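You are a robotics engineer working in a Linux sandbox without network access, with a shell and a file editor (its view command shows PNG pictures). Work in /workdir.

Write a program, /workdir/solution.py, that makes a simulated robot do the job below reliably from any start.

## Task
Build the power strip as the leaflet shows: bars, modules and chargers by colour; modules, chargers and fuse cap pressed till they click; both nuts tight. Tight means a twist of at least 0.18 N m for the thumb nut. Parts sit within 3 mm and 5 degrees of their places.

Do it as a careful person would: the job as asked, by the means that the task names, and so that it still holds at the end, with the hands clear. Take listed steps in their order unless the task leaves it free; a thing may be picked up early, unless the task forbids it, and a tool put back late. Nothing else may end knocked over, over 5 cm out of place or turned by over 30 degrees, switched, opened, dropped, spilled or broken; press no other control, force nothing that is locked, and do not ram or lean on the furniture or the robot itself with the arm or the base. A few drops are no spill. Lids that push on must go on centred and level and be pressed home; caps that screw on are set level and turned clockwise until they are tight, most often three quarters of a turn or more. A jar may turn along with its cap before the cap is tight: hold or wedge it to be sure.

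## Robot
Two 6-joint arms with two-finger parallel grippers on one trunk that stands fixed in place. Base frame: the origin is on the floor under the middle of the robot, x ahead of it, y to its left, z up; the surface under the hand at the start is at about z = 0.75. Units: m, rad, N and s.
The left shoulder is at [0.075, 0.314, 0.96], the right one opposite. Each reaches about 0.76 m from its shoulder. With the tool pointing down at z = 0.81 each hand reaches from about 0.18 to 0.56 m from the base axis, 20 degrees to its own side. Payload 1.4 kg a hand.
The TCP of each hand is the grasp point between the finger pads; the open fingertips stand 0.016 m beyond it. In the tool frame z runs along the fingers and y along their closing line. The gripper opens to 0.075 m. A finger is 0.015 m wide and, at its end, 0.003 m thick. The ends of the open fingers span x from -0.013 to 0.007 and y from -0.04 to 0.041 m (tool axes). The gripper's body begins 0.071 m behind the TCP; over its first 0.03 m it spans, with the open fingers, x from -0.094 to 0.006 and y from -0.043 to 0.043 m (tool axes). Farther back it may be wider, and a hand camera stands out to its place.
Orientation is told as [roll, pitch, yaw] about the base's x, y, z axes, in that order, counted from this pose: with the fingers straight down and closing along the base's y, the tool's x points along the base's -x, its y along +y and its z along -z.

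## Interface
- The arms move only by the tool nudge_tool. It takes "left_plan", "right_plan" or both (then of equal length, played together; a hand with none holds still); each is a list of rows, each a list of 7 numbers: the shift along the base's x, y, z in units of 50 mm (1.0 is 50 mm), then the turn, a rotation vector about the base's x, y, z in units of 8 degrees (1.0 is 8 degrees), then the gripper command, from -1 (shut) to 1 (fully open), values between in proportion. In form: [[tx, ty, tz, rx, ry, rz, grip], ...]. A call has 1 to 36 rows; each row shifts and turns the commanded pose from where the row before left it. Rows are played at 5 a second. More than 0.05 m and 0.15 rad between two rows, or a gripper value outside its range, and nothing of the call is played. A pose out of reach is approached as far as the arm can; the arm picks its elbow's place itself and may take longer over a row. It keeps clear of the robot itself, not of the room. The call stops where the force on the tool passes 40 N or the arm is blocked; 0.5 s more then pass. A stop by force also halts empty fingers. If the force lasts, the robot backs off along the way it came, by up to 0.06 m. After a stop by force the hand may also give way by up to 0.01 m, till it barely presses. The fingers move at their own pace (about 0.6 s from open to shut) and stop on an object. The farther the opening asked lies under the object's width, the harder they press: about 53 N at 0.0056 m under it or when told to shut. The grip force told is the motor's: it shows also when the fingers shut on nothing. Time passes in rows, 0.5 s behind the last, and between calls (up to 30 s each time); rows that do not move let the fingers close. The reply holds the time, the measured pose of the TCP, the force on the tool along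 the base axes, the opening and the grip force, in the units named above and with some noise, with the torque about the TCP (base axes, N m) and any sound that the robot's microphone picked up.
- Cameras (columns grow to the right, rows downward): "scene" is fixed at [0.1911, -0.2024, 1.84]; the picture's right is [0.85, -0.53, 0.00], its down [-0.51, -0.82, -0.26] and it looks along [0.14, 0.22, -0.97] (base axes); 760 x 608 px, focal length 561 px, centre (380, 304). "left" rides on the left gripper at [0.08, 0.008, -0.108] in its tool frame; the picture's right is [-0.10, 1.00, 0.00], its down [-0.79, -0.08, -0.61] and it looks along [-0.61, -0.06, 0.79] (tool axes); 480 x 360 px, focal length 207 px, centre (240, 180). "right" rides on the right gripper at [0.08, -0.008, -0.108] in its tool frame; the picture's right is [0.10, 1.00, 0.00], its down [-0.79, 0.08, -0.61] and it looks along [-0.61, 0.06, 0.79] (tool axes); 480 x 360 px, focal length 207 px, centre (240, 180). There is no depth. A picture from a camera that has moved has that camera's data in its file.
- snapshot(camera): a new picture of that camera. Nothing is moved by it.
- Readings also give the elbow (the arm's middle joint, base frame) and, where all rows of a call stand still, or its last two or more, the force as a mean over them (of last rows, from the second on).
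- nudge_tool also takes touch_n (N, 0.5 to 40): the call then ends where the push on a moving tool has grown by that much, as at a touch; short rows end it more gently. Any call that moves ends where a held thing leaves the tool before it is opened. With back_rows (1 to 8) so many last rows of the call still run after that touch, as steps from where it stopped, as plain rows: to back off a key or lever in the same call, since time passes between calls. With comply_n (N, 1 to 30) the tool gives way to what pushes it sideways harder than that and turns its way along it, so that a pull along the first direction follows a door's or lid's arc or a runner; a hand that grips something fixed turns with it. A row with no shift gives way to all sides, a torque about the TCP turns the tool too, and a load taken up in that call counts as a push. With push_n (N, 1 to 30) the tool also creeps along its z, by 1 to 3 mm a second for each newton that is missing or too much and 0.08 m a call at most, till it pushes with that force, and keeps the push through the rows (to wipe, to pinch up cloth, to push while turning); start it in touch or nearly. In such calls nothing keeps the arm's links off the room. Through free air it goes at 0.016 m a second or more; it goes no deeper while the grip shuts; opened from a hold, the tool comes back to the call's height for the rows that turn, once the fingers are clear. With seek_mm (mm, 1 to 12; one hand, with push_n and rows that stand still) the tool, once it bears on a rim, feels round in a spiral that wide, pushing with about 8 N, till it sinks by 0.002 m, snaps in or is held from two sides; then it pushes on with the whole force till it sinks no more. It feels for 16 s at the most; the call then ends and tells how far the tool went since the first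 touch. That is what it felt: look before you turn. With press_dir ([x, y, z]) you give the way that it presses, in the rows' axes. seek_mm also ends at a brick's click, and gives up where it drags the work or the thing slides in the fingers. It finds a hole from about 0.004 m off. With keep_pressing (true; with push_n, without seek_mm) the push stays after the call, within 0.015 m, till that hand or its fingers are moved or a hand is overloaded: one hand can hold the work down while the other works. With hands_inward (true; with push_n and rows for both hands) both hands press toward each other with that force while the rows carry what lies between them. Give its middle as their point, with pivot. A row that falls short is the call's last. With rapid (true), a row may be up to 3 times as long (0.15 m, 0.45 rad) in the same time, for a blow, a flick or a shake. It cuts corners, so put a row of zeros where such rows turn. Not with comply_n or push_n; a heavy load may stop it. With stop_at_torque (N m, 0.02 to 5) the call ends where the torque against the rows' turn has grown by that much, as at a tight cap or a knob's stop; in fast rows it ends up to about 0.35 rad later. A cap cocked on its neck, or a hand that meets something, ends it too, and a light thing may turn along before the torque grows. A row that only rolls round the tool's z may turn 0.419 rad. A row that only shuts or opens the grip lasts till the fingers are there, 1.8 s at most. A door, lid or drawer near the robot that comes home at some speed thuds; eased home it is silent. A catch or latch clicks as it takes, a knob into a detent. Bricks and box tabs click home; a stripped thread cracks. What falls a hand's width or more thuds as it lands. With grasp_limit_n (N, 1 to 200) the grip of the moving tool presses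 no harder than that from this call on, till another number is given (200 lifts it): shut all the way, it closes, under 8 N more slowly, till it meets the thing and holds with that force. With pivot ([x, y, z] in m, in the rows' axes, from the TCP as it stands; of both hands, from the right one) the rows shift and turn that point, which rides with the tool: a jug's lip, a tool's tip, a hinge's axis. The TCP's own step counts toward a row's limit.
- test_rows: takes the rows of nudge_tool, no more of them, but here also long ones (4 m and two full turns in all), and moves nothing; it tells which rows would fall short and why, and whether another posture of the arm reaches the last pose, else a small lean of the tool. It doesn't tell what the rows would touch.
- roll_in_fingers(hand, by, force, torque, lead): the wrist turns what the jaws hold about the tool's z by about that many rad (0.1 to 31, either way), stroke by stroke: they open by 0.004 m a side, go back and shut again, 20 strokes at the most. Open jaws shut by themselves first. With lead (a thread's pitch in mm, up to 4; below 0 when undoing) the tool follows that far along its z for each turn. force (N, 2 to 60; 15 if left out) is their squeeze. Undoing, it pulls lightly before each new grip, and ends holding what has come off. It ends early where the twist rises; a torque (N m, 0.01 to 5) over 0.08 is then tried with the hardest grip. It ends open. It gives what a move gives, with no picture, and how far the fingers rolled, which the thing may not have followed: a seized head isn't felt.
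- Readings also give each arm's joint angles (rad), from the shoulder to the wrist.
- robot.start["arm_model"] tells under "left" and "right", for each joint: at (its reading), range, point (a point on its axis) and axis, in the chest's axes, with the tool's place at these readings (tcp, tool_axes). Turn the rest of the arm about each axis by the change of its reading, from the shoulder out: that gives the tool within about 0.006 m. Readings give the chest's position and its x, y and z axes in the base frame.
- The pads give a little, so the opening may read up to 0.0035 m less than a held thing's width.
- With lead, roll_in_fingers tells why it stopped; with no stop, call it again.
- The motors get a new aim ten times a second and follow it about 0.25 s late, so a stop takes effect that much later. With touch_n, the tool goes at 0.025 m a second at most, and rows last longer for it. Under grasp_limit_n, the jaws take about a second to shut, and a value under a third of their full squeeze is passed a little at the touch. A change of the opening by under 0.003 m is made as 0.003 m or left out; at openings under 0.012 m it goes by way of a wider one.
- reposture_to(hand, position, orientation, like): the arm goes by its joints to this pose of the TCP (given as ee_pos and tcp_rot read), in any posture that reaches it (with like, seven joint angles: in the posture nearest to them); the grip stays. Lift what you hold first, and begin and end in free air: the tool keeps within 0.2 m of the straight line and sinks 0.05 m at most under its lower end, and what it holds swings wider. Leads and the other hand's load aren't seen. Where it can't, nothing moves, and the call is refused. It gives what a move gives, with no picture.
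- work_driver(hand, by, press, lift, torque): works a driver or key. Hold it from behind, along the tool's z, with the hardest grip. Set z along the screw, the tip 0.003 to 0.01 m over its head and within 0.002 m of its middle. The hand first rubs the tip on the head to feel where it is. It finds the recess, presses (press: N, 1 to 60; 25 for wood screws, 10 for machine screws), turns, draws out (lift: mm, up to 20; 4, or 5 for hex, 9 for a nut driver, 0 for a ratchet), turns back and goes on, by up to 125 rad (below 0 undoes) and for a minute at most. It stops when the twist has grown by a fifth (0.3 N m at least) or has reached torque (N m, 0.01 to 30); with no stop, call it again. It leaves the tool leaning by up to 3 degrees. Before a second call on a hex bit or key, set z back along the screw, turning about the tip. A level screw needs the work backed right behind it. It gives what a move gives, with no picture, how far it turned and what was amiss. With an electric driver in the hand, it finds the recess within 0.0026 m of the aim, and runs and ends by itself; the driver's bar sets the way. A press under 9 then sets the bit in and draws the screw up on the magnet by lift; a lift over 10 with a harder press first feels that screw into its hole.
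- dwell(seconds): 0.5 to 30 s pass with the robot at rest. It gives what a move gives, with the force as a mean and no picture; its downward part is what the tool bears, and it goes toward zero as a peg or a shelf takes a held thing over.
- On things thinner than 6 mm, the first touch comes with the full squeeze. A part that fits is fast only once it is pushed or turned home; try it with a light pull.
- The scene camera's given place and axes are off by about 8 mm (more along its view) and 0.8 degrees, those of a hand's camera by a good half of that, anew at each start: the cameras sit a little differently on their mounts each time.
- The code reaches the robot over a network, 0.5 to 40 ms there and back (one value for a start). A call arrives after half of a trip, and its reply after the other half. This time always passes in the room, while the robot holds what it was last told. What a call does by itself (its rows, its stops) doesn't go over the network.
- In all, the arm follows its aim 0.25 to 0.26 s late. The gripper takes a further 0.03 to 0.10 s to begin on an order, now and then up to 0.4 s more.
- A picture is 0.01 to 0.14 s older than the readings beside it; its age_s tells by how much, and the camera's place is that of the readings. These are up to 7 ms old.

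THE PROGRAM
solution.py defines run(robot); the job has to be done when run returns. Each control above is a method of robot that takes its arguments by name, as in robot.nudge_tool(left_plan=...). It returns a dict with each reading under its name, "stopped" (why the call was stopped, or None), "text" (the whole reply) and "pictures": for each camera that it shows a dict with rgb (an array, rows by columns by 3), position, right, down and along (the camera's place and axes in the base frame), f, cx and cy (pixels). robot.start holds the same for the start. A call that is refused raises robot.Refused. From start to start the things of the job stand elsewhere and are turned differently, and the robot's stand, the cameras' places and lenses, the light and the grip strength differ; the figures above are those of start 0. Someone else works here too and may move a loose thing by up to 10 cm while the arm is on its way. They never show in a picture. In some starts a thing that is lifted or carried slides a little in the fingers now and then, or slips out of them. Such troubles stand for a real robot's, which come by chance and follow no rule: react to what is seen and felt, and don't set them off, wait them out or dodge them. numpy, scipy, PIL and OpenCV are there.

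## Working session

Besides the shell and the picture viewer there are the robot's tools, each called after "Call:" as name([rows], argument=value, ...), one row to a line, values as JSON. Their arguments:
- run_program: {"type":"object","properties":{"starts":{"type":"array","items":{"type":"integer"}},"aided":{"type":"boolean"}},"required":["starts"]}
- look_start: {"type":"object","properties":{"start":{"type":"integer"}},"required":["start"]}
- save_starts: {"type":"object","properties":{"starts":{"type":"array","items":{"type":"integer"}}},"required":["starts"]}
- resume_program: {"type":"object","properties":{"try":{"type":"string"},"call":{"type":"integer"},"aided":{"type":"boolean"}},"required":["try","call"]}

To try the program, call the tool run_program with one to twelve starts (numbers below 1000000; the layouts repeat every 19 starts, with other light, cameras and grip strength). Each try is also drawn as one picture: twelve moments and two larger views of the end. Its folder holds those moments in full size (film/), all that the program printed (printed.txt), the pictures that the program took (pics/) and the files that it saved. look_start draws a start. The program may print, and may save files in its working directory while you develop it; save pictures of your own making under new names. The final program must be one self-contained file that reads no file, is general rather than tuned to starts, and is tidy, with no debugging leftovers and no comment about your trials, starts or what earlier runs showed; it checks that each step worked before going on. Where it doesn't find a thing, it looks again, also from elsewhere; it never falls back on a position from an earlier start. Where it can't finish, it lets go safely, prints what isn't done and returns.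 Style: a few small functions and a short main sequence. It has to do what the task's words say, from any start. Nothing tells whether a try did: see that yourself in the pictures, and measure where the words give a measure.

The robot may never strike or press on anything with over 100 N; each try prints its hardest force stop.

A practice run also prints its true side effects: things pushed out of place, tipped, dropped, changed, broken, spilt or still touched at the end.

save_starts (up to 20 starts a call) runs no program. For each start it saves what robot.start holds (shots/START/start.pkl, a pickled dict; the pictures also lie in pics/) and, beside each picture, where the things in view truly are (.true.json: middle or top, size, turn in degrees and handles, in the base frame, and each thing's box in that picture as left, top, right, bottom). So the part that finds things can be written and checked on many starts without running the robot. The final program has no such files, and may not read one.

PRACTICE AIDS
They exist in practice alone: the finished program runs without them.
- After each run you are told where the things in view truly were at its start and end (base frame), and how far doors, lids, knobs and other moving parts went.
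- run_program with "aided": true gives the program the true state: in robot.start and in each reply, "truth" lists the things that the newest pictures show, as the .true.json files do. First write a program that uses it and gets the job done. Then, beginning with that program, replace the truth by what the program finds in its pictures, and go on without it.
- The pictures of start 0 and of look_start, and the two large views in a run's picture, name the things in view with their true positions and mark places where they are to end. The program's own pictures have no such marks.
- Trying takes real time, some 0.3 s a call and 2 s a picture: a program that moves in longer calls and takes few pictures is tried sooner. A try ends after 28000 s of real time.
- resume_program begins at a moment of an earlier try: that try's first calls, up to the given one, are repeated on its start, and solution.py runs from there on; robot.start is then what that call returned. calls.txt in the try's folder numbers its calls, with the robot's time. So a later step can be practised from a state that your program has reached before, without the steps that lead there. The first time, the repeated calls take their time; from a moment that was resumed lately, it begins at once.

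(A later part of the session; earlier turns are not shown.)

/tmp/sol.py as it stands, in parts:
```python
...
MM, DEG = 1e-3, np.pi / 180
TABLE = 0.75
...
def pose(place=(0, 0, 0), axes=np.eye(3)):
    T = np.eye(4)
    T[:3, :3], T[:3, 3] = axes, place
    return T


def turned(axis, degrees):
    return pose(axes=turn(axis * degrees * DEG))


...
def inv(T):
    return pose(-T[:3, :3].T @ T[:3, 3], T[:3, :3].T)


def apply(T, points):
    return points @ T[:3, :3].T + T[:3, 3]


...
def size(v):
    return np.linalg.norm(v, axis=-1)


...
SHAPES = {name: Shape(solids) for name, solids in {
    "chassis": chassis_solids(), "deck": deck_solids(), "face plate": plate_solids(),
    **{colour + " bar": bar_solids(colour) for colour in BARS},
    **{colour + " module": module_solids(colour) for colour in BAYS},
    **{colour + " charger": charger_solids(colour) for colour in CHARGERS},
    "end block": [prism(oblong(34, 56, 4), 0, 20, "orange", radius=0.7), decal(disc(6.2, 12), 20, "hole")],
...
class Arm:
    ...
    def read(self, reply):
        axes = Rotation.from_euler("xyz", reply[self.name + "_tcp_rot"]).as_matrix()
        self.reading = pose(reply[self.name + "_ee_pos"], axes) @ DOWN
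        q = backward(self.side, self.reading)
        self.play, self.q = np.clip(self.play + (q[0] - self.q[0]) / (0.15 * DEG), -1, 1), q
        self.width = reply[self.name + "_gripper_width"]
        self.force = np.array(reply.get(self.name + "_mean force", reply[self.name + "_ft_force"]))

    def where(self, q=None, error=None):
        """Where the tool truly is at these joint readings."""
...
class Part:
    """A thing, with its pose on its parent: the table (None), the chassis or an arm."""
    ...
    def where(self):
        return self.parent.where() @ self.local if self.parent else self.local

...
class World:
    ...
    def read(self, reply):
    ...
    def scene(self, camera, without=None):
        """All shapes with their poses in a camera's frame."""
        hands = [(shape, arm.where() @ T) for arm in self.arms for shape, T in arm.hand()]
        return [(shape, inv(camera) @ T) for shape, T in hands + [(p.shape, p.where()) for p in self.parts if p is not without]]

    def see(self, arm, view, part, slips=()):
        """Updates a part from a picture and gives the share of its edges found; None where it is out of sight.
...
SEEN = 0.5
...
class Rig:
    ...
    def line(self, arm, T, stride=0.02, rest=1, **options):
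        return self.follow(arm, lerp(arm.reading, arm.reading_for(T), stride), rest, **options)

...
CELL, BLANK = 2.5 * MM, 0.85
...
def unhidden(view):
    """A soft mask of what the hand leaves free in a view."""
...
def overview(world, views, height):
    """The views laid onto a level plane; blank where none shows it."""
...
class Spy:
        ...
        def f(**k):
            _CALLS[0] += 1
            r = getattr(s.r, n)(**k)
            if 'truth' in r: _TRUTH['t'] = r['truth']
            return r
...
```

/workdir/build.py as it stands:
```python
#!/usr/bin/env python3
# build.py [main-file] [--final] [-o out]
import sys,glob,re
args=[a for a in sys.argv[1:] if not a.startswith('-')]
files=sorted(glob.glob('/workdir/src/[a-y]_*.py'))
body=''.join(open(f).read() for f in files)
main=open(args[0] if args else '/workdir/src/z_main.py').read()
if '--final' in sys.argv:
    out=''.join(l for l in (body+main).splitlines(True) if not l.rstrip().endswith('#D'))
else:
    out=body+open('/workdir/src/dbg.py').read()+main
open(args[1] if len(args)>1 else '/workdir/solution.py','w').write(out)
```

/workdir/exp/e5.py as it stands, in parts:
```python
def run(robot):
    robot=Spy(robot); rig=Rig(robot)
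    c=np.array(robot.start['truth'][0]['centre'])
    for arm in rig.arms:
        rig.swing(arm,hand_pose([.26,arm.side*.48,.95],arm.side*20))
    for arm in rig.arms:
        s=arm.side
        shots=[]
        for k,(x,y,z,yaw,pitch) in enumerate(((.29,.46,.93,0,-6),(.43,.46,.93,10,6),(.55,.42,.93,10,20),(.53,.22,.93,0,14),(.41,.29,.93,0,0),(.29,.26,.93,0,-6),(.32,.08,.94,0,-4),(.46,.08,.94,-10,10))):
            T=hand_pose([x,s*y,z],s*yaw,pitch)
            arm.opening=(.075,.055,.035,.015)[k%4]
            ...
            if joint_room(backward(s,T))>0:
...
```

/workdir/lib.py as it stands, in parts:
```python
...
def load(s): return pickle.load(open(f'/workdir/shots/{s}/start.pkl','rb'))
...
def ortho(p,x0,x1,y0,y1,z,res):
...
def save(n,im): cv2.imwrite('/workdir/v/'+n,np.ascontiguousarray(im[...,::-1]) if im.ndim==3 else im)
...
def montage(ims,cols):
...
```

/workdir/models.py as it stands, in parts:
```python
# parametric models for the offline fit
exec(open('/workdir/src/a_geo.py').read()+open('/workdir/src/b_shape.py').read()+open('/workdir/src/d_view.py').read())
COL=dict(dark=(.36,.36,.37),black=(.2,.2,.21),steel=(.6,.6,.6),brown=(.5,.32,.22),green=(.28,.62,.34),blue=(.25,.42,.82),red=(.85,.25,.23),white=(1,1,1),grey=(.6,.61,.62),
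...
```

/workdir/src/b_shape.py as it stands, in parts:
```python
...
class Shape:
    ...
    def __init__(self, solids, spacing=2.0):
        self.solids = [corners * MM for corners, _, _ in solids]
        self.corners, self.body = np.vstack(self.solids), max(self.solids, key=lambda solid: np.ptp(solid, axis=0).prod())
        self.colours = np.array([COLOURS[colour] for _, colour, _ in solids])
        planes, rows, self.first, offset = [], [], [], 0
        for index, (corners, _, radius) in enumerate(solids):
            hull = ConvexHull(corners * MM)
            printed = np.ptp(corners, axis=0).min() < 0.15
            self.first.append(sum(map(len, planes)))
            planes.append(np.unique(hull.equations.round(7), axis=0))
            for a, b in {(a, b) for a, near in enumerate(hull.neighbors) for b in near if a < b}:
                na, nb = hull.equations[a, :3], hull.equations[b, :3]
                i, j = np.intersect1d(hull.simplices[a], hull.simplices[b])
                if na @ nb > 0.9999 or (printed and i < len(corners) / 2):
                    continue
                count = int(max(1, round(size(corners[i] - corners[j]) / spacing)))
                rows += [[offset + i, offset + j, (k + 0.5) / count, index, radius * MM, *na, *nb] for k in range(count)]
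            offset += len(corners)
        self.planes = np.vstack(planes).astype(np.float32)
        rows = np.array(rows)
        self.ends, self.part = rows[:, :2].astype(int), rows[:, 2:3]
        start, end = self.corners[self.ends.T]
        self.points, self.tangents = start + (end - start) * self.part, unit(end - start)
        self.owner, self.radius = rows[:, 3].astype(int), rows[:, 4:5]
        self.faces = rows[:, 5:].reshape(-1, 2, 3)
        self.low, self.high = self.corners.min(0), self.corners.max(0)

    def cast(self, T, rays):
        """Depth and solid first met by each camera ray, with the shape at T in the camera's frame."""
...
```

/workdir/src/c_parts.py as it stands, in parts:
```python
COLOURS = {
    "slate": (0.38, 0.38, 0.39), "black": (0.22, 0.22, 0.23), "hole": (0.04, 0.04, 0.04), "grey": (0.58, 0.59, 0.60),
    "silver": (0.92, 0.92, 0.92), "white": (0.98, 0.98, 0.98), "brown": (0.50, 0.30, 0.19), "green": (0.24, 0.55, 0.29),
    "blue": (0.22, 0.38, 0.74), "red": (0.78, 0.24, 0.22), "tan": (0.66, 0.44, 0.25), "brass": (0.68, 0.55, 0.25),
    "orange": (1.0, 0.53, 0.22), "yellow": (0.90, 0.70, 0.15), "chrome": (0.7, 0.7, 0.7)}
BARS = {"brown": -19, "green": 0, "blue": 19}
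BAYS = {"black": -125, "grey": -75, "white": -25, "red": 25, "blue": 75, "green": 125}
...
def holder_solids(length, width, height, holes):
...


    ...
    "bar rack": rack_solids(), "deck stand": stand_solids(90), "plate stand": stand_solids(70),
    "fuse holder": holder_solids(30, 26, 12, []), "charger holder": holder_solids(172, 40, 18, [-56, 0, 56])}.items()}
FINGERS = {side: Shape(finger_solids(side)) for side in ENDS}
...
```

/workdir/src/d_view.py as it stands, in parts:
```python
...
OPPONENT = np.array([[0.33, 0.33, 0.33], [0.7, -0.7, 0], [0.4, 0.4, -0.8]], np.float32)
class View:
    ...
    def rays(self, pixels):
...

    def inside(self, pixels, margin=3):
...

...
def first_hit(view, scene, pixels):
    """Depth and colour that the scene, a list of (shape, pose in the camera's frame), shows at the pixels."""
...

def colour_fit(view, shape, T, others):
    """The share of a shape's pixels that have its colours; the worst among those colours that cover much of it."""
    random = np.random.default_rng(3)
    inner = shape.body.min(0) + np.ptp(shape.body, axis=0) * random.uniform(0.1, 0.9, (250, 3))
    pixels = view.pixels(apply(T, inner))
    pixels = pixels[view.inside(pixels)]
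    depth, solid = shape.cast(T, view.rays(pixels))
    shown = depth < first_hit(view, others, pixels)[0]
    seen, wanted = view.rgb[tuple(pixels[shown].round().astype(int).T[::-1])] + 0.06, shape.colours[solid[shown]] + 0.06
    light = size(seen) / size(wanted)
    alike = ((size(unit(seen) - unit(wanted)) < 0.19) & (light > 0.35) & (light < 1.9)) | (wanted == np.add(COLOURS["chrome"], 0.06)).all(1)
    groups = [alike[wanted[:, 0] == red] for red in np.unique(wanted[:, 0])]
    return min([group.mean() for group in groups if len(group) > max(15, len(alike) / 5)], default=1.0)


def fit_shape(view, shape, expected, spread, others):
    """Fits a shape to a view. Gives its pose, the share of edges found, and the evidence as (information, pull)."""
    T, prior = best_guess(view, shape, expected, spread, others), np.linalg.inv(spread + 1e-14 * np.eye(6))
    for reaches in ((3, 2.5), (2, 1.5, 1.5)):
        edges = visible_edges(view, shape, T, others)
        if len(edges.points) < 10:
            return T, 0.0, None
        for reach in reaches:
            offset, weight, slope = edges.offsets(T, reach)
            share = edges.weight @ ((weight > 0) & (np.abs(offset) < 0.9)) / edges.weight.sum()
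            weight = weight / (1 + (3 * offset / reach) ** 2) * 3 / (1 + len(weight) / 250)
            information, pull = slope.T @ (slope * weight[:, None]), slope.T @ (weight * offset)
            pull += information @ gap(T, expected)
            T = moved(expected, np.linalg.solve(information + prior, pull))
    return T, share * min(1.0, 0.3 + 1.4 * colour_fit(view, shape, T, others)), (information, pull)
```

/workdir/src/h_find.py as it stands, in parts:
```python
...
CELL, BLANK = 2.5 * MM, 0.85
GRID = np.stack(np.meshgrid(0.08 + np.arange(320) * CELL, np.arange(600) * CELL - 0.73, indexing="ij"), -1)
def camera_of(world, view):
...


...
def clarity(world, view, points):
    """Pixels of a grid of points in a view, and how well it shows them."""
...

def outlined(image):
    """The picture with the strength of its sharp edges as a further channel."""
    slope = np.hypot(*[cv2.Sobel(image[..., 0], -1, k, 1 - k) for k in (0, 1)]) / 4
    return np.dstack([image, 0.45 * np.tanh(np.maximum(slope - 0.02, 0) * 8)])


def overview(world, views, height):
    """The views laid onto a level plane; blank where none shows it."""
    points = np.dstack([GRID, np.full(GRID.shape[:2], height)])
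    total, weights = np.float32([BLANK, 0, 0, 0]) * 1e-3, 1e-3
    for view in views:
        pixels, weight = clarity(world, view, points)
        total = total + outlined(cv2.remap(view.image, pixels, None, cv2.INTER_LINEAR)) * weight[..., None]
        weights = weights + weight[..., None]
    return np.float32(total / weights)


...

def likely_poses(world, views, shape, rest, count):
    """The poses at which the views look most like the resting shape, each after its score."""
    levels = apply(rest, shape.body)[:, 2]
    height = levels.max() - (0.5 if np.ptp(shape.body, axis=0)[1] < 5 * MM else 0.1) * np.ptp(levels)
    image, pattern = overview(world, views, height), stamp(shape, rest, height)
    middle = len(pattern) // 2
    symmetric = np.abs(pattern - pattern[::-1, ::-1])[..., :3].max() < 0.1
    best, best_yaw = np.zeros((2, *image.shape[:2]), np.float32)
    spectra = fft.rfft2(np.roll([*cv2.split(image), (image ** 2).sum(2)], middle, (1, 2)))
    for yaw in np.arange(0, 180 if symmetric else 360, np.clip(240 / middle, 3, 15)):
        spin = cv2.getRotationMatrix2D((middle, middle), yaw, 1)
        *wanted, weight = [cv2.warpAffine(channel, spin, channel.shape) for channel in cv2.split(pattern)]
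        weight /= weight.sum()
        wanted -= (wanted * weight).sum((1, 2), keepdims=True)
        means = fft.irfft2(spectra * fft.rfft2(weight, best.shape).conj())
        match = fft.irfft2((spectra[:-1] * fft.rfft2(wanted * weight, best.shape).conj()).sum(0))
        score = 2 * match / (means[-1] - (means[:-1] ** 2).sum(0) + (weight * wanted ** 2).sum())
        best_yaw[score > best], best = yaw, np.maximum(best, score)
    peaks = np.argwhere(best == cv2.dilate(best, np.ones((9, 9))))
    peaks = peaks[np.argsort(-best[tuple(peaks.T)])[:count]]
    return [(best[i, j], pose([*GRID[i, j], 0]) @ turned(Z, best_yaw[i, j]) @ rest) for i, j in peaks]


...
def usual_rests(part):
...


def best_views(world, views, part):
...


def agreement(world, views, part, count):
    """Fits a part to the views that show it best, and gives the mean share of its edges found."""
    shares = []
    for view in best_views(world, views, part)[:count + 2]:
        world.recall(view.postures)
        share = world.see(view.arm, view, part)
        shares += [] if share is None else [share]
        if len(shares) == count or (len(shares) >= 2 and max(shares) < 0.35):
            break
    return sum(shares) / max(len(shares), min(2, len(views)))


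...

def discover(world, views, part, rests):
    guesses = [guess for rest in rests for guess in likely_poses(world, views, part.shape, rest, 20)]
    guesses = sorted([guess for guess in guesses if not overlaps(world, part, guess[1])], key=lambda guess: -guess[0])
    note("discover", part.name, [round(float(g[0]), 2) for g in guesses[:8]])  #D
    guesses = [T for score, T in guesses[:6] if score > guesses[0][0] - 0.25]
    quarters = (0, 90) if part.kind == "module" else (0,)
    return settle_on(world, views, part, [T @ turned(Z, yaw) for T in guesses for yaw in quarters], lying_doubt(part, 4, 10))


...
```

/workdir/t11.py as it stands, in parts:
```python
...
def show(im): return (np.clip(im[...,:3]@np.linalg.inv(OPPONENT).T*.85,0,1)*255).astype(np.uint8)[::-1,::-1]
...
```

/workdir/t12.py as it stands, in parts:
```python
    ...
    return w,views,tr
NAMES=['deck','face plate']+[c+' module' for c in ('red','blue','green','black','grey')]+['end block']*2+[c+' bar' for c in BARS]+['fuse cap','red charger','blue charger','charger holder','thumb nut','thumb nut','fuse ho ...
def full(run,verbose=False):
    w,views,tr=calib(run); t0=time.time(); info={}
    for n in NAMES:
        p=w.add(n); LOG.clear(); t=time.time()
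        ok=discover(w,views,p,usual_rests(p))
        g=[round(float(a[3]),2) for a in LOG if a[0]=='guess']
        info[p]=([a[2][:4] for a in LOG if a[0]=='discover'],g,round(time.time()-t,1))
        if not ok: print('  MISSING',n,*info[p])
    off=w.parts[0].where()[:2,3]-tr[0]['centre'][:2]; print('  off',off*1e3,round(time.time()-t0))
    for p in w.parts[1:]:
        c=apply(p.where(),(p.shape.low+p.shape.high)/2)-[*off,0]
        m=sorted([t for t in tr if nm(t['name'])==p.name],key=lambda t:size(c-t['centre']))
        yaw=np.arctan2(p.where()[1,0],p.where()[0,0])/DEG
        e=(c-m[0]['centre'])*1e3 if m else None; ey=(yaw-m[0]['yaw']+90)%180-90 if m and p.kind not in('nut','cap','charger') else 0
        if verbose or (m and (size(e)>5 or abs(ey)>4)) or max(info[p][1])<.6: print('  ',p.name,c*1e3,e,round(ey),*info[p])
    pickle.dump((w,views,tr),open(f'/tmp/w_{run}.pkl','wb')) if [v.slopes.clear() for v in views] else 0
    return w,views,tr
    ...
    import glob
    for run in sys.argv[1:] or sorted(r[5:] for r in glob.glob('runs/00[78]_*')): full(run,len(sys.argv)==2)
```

```bash
cd /workdir && python3 - <<'E'
p='src/c_parts.py'; s=open(p).read()
a=s.index('COLOURS = {'); b=s.index('BARS = ')
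s=s[:a]+'''COLOURS = {
    "slate": (0.43, 0.44, 0.45), "black": (0.24, 0.24, 0.25), "hole": (0.05, 0.05, 0.05), "grey": (0.60, 0.61, 0.63),
    "silver": (0.95, 0.96, 0.97), "white": (1.05, 1.05, 1.05), "brown": (0.50, 0.33, 0.23), "green": (0.28, 0.60, 0.35),
    "blue": (0.26, 0.43, 0.79), "red": (0.86, 0.29, 0.26), "tan": (0.66, 0.46, 0.29), "brass": (0.64, 0.53, 0.26),
    "orange": (1.06, 0.62, 0.30), "yellow": (0.91, 0.73, 0.22), "chrome": (0.7, 0.7, 0.7)}
'''+s[b:]
s=s.replace("[-56, 0, 56]","[-58, 0, 58]").replace("holder_solids(172,","holder_solids(174,")
open(p,'w').write(s)
p='src/d_view.py'; s=open(p).read()
a=s.index('def colour_fit'); b=s.index('def fit_shape')
s=s[:a]+'''def colour_votes(view, shape, T, others):
    """For pixels that should show a shape: the brightness expected there, and whether the colour is like its own."""
    inner = shape.body.min(0) + np.ptp(shape.body, axis=0) * np.random.default_rng(3).uniform(0.15, 0.85, (200, 3))
    pixels = view.pixels(apply(T, inner))
    pixels = pixels[view.inside(pixels)].round()
    depth, solid = shape.cast(T, view.rays(pixels))
    shown = (depth < first_hit(view, others, pixels)[0]) & shape.matt[solid]
    seen, wanted = view.image[tuple(pixels[shown].astype(int).T[::-1])], shape.colours[solid[shown]] @ OPPONENT.T
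    tint, hue = seen[:, 1:] / (seen[:, :1] + 0.05), wanted[:, 1:] / (wanted[:, :1] + 0.05)
    nearest = hue * np.clip((tint * hue).sum(1) / (size(hue) ** 2 + 1e-6), 0.45, 1.8)[:, None]
    light = seen[:, 0] / wanted[:, 0]
    return np.c_[wanted[:, 0], (size(tint - nearest) < 0.13 + 0.12 * size(nearest)) & (light > 0.25) & (light < 2.2)]


def colour_fit(votes):
    """From 0.3 to 1: how well the worst of a shape's main colours is borne out."""
    groups = [votes[votes[:, 0] == light, 1] for light in np.unique(votes[:, 0])]
    return min([1.0] + [0.3 + 1.2 * group.mean() for group in groups if len(group) > max(15, len(votes) / 4)])


'''+s[b:]
s=s.replace("share * min(1.0, 0.3 + 1.4 * colour_fit(view, shape, T, others))","share")
open(p,'w').write(s)
p='src/b_shape.py'; s=open(p).read()
s=s.replace("        planes, rows, self.first","        self.matt = np.array([colour not in (\"chrome\", \"brass\", \"hole\") for _, colour, _ in solids])\n        planes, rows, self.first")
open(p,'w').write(s)
p='src/h_find.py'; s=open(p).read()
s=s.replace('''        pixels, weight = clarity(world, view, points)
        total = total + outlined(cv2.remap(view.image, pixels, None, cv2.INTER_LINEAR)) * weight[..., None]
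        weights = weights + weight[..., None]
''','''        pixels, weight = clarity(world, view, points)
        unknown = weight * cv2.remap(unexplained(world, view), pixels, None, cv2.INTER_LINEAR)
        total = total + (outlined(cv2.remap(view.image, pixels, None, cv2.INTER_LINEAR)) - blank) * unknown[..., None]
        weights = weights + (0.85 * unknown + 0.15 * weight)[..., None]
''').replace("total, weights = np.float32([BLANK, 0, 0, 0]) * 1e-3, 1e-3","blank, total, weights = np.float32([BLANK, 0, 0, 0]), 0, 1e-3").replace("return np.float32(total / weights)","return blank + total / weights")
s=s.replace("blank where none shows it.","blank where none shows it, and where known things are.")
s=s.replace('''def outlined(''','''def unexplained(world, view):
    """A mask of what no known thing covers in a view."""
    mask = np.ones(view.extent[::-1], np.float32)
    for shape, T in world.scene(camera_of(world, view)):
        for solid in shape.solids:
            if apply(T, solid)[:, 2].min() > 0.01:
                cv2.fillConvexPoly(mask, cv2.convexHull(np.int32(view.pixels(apply(T, solid)).round())), 0)
    return cv2.erode(mask, np.ones((3, 3)))


def outlined(''')
s=s.replace('''    return sum(shares) / max(len(shares), min(2, len(views)))
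''','''    for view in views if sum(shares) > SEEN else []:
        camera = camera_of(world, view)
        votes.append(colour_votes(view, part.shape, inv(camera) @ part.where(), world.scene(camera, part)))
    return sum(shares) / max(len(shares), min(2, len(views))) * colour_fit(np.vstack(votes))
''').replace('''    shares = []
    for view in best_views(world, views, part)[:count + 2]:''','''    views, shares, votes = best_views(world, views, part)[:count + 2], [], [np.zeros((0, 2))]
    for view in views:''')
s=s.replace("def likely_poses(world, views, shape, rest, count):","def likely_poses(world, views, shape, rest, count, region=True):")
s=s.replace("    peaks = np.argwhere(best == cv2.dilate(best, np.ones((9, 9))))","    best *= region\n    peaks = np.argwhere((best > 0) & (best == cv2.dilate(best, np.ones((9, 9)))))")
s=s.replace("def discover(world, views, part, rests):","def near(T, radius):\n    return size(GRID - T[:2, 3]) < radius\n\n\ndef discover(world, views, part, rests, region=True):").replace("part.shape, rest, 20)]","part.shape, rest, 20, region)]")
open(p,'w').write(s)
s=open('t12.py').read()
s=s.replace("ok=discover(w,views,p,usual_rests(p))","""seed=[q.where() for q in w.parts if q.kind==n.split()[0] and p.kind in('stand','rack')]
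        ok=discover(w,views,p,usual_rests(p),near(np.median(seed,0),.08) if seed else True)""")
s=s.replace("'red charger','blue charger','charger holder','thumb nut','thumb nut','fuse holder','deck stand','plate stand','bar rack','white module','white charger'","'thumb nut','thumb nut','white module','deck stand','plate stand','bar rack','red charger','blue charger','charger holder','fuse holder','white charger'")
s=s.replace("    for run in sys.argv[1:] or sorted(r[5:] for r in glob.glob('runs/00[78]_*')): full(run,len(sys.argv)==2)","""    import io,contextlib
    from multiprocessing import Pool
    def one(run):
        with contextlib.redirect_stdout(io.StringIO()) as f: full(run,len(sys.argv)==2)
        return f.getvalue()
    for o in Pool(2).imap(one,sys.argv[1:] or sorted(r[5:] for r in glob.glob('runs/00[78]_*'))): print(o,end='',flush=True)""")
s=s.replace("size(e)>5","size(e)>9").replace("or max(info[p][1])<.6","or max(info[p][1])<.62 or np.argmax(info[p][1])>2 and max(info[p][1][:3])<max(info[p][1])-.1")
open('t12.py','w').write(s)
E
export OMP_NUM_THREADS=1 OPENBLAS_NUM_THREADS=1; time python3 t12.py
```

```text
< truncated: earlier output is in /tmp/bash_jobs.1000/bd19ca751382/stdout >
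1, 0.22, 0.21, 0.25] 2.8
008_start25 err [-14.    3.5] -86.7 -87.0 38.1
  MISSING blue bar [[0.68, 0.65, 0.63, 0.62]] [0.09, 0.17, 0.11, 0.17, 0.11, 0.1] 4.8
  MISSING bar rack [[0.11, 0.07, 0.07, 0.06]] [0.31, 0.18, 0.08, 0.37, 0.09, 0.11] 3.0
  MISSING charger holder [[0.36, 0.36, 0.35, 0.34]] [0.15, 0.28, 0.34, 0.3, 0.29, 0.31] 2.8
  MISSING white charger [[0.53, 0.52, 0.52, 0.51]] [0.27, 0.23, 0.28, 0.28, 0.32, 0.3] 2.9
  off [-9.2  2.1] 58
   brown bar [547.4 213.2 760.2] [ 1.4  1.2 -0.8] 0 [[0.7, 0.67, 0.63, 0.62]] [0.18, 0.09, 0.18, 0.8, 0.13, 0.12] 4.3
   green bar [612.7 214.8 751.6] [ 6.7  3.8 -7.4] 0 [[0.7, 0.66, 0.64, 0.63]] [0.5, 0.09, 0.18, 0.13, 0.17, 0.11] 4.6
008_start27 err [-0.9 -3. ] -88.6 -88.0 37.7
  MISSING green bar [[0.61, 0.6, 0.58, 0.58]] [0.11, 0.11, 0.1, 0.44, 0.13, 0.12] 3.0
  MISSING bar rack [[0.23, 0.16, 0.14, 0.13]] [0.24, 0.2, 0.37, 0.27, 0.17, 0.16] 2.3
  off [10.7  1.7] 44
   blue bar [ 594.2 -242.5  760. ] [  81.2 -352.5   -1. ] 1 [[0.57, 0.56, 0.55, 0.54]] [0.14, 0.1, 0.6, 0.08, 0.13, 0.45] 3.5
008_start28 err [13.7 -7.9] -87.8 -87.0 36.6
  MISSING brown bar [[0.72, 0.68, 0.65, 0.65]] [0.18, 0.45, 0.18, 0.15, 0.15, 0.16] 3.1
  MISSING blue bar [[0.65, 0.65, 0.65, 0.62]] [0.11, 0.11, 0.11, 0.11, 0.1, 0.11] 3.1
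  MISSING blue charger [[0.53, 0.53, 0.52, 0.51]] [0.22, 0.25, 0.14, 0.13, 0.17, 0.11] 2.0
  MISSING charger holder [[0.38, 0.36, 0.36, 0.36]] [0.21, 0.29, 0.29, 0.25, 0.12, 0.28] 1.7
  MISSING white charger [[0.51, 0.5, 0.5, 0.49]] [0.23, 0.36, 0.31, 0.22, 0.37, 0.36] 2.1
  off [ 8.2 -0.3] 44
   green bar [646.4 209.9 751.6] [10.4 -0.1 -9.4] 0 [[0.77, 0.65, 0.65, 0.64]] [0.66, 0.12, 0.11, 0.14, 0.14, 0.1] 3.0
   fuse holder [501.  359.  755.8] None 0 [[0.62, 0.61, 0.6, 0.52]] [0.46, 0.39, 0.37, 0.88, 0.41, 0.57] 1.1
008_start29 err [6.6 1.7] -87.1 -87.0 29.4
  MISSING brown bar [[0.8, 0.66, 0.66, 0.64]] [0.21, 0.12, 0.15, 0.11, 0.12, 0.09] 3.0
  MISSING blue bar [[0.68, 0.67, 0.67, 0.65]] [0.09, 0.11, 0.1, 0.1, 0.09, 0.11] 3.2
  MISSING bar rack [[0.12, 0.12, 0.11, 0.1]] [0.24, 0.31, 0.25, 0.2, 0.47, 0.21] 2.4
  off [0.6 3.6] 43
   blue charger [ 513.9 -211.   760.1] None 0 [[0.74, 0.74, 0.51, 0.51]] [0.61, 0.58, 0.13, 0.1, 0.12] 2.0
008_start30 err [11.7  7.4] -86.5 -87.0 30.2
  off [ 5.3 -1.7] 41
   green bar [636.1 167.4 751.3] [ 7.1  2.4 -9.7] 0 [[0.74, 0.55, 0.54, 0.53]] [0.52, 0.12, 0.13, 0.22, 0.11, 0.17] 3.3
   blue bar [562.5 161.6 760.2] [-0.5  1.6 -0.8] 0 [[0.54, 0.53, 0.53, 0.52]] [0.13, 0.16, 0.1, 0.13, 0.62, 0.22] 3.2
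   thumb nut [ 719.1 -279.9  757.9] [193.1  37.1  -0.1] 0 [[0.82, 0.65, 0.6, 0.56]] [0.76, 0.28, 0.23] 0.8
008_start33 err [-0.7 -2.3] -87.2 -87.0 28.7
  MISSING bar rack [[0.18, 0.17, 0.17, 0.13]] [0.25, 0.35, 0.24, 0.13, 0.23, 0.29] 2.2
  MISSING charger holder [[0.4, 0.4, 0.39, 0.39]] [0.22, 0.2, 0.2, 0.18, 0.26, 0.27] 1.8
  MISSING white charger [[0.52, 0.52, 0.51, 0.5]] [0.19, 0.23, 0.29, 0.25, 0.41, 0.21] 2.1
  off [ 2.2 -0.4] 40
   brown bar [546.2 113.3 760.2] [ 0.2  1.3 -0.8] 0 [[0.74, 0.64, 0.63, 0.61]] [0.25, 0.11, 0.11, 0.76, 0.09, 0.11] 2.6
   green bar [608.5  87.9 751.7] [ 8.5  0.9 -8.3] 1 [[0.77, 0.61, 0.58, 0.57]] [0.76, 0.11, 0.1, 0.1, 0.1, 0.1] 2.9
   blue bar [513.  111.7 760.3] [ 0.   1.7 -0.7] 0 [[0.57, 0.57, 0.57, 0.57]] [0.13, 0.55, 0.1, 0.1, 0.1, 0.1] 2.8
008_start36 err [-8.6  1.9] -86.7 -87.0 29.4
  MISSING bar rack [[0.22, 0.19, 0.18, 0.16]] [0.29, 0.38, 0.39, 0.35, 0.21, 0.27] 2.4
  MISSING blue charger [[0.59, 0.58, 0.57, 0.57]] [0.28, 0.13, 0.29, 0.24, 0.11, 0.21] 2.2
  off [-5.5  1. ] 43
   deck [ 516.2 -289.4  767.4] [ 0.2 -2.4  1.4] 1 [[0.75, 0.33, 0.33, 0.33]] [0.57] 3.6
   blue bar [462.9 111.  760. ] [-0.1  1.  -1. ] 0 [[0.57, 0.54, 0.53, 0.53]] [0.53, 0.08, 0.1, 0.18, 0.13, 0.14] 3.7
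   thumb nut [ 454.7 -561.8  757.6] [-264.3 -345.8   -0.4] 0 [[0.84, 0.81, 0.64, 0.6]] [0.81, 0.57, 0.32, 0.17, 0.29] 1.0
   thumb nut [ 722.  -216.1  757.9] [ 3.  -0.1 -0.1] 0 [[0.81, 0.65, 0.6, 0.59]] [0.57, 0.38, 0.17, 0.32, 0.24] 1.0
Still running in the background as job /tmp/bash_jobs.1000/bd19ca751382 (pid 2411).
```

```bash
cd /workdir && kill -- -$(cat /tmp/bash_jobs.1000/bd19ca751382/pid) 2>/dev/null; cat > t15.py <<'E'
from t12 import *
w,views,tr=pickle.load(open('/tmp/t_008_start25.pkl','rb'))
for p in w.parts: p.shape=SHAPES[p.name]
ch=w.parts[0]
for v in best_views(w,views,ch)[:3]:
    C=camera_of(w,v); vo=colour_votes(v,ch.shape,inv(C)@ch.where(),w.scene(C,ch)); print(w.see(v.arm,v,ch),colour_fit(vo),[(round(l,2),(vo[:,0]==l).sum(),vo[vo[:,0]==l,1].mean().round(2)) for l in np.unique(vo[:,0])])
w.parts=[p for p in w.parts if p.kind!='bar']
im=overview(w,views,TABLE+.01); a=np.ascontiguousarray(show(im)); b=np.ascontiguousarray(np.uint8(np.clip(im[::-1,::-1,[3,3,3]]*500,0,255)))
a=cv2.resize(a,None,fx=2,fy=2); b=cv2.resize(b,None,fx=2,fy=2)
p=Part('blue bar')
for rest in usual_rests(p):
    for s,T in likely_poses(w,views,p.shape,rest,5):
        e=apply(T,np.array([[-.14,0,0],[.14,0,0]])); u=[(int(1200-(y+.73)/CELL*2),int(640-(x-.08)/CELL*2)) for x,y,z in e]; cv2.line(a,*u,(255,0,255),1)
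save('a.png',np.vstack([a,b]))
E
python3 t15.py
```

```text
0.8485931219294328 1.0 [(np.float64(0.35), np.int64(21), np.float64(1.0)), (np.float64(0.41), np.int64(19), np.float64(1.0)), (np.float64(0.44), np.int64(148), np.float64(0.91)), (np.float64(0.49), np.int64(12), np.float64(1.0))]
0.78058690744921 1.0 [(np.float64(0.35), np.int64(21), np.float64(0.71)), (np.float64(0.41), np.int64(13), np.float64(1.0)), (np.float64(0.44), np.int64(151), np.float64(0.89)), (np.float64(0.49), np.int64(15), np.float64(0.73))]
0.7415966386554622 1.0 [(np.float64(0.35), np.int64(22), np.float64(0.95)), (np.float64(0.41), np.int64(6), np.float64(1.0)), (np.float64(0.44), np.int64(98), np.float64(0.96)), (np.float64(0.49), np.int64(9), np.float64(1.0))]
```

View /workdir/v/a.png

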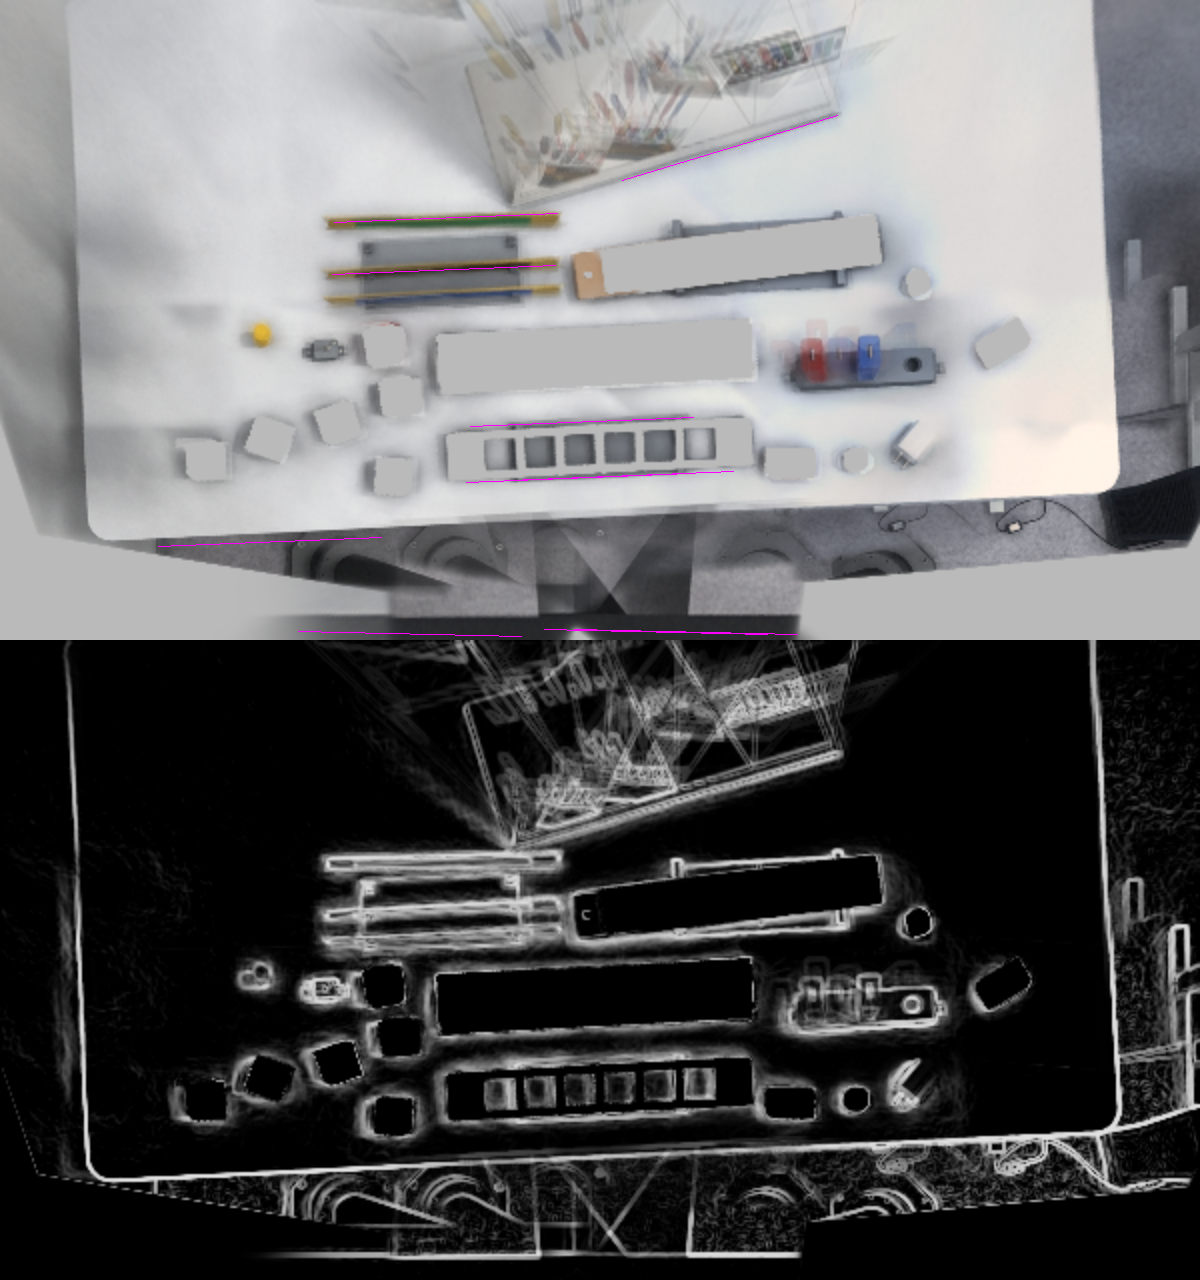

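```bash
cd /workdir && cat > t16.py <<'E'
from t12 import *
w,views,tr=pickle.load(open('/tmp/t_008_start25.pkl','rb'))
f=lambda u,v:np.array([.08+(640-v)/2*CELL,(1200-u)/2*CELL-.73,TABLE])
a,b=f(512,208),f(842,116); print(a,b,size(a-b)); yaw=np.arctan2(*(b-a)[1::-1])/DEG
ims=[]
for lean in (20,25,30,35):
    T=pose((a+b)/2)@turned(Z,yaw)@turned(X,-lean)
    xs=np.arange(-260,260.); zs=np.arange(360,-20,-1.); Xg,Zg=np.meshgrid(xs,zs); P=apply(T,np.stack([Xg,0*Xg,Zg],-1)*MM)
    tot=0;ws=1e-9
    for v in views:
        C=camera_of(w,v); v.free=unhidden(v); L=apply(inv(C),P); u=np.float32(v.pixels(L)); k=cv2.remap(v.free,u,None,1)*(L[...,2]>.03)/size(L)**4
        tot=tot+cv2.remap(v.rgb,u,None,2)*k[...,None]; ws=ws+k[...,None]
    ims.append(np.uint8(np.clip(tot/ws,0,1)*255))
save('a.png',montage(ims,2))
E
python3 t16.py
```

```text
[0.6 0.1 0.8] [ 0.7 -0.3  0.8] 0.4282303702448017
```

View /workdir/v/a.png

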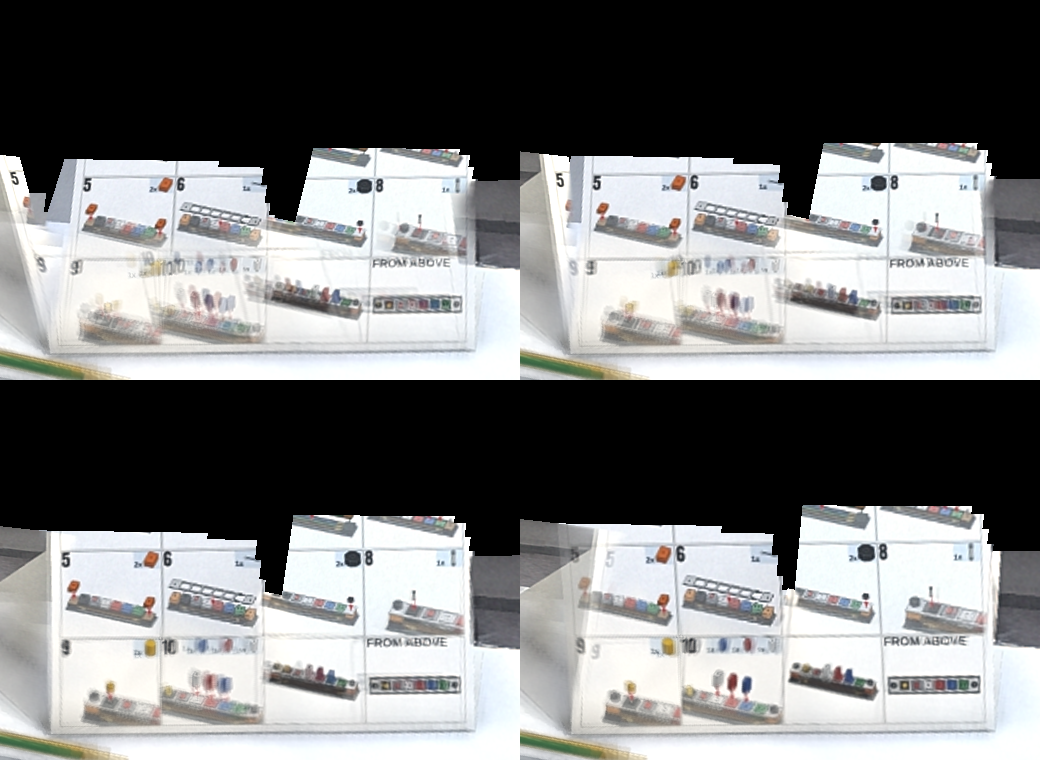

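```bash
cd /workdir && python3 -c "
from lib import *
ims=[]
for s in (17,11,8,5,1,14):
    p=load(s)['pictures']['scene']; im=ortho(p,.15,1.1,-.75,.75,.76,.0025); cv2.putText(im,str(s),(5,20),0,.7,(255,0,0),2); ims.append(im)
save('b.png',montage(ims,2))"
```

```text
(no output)
```

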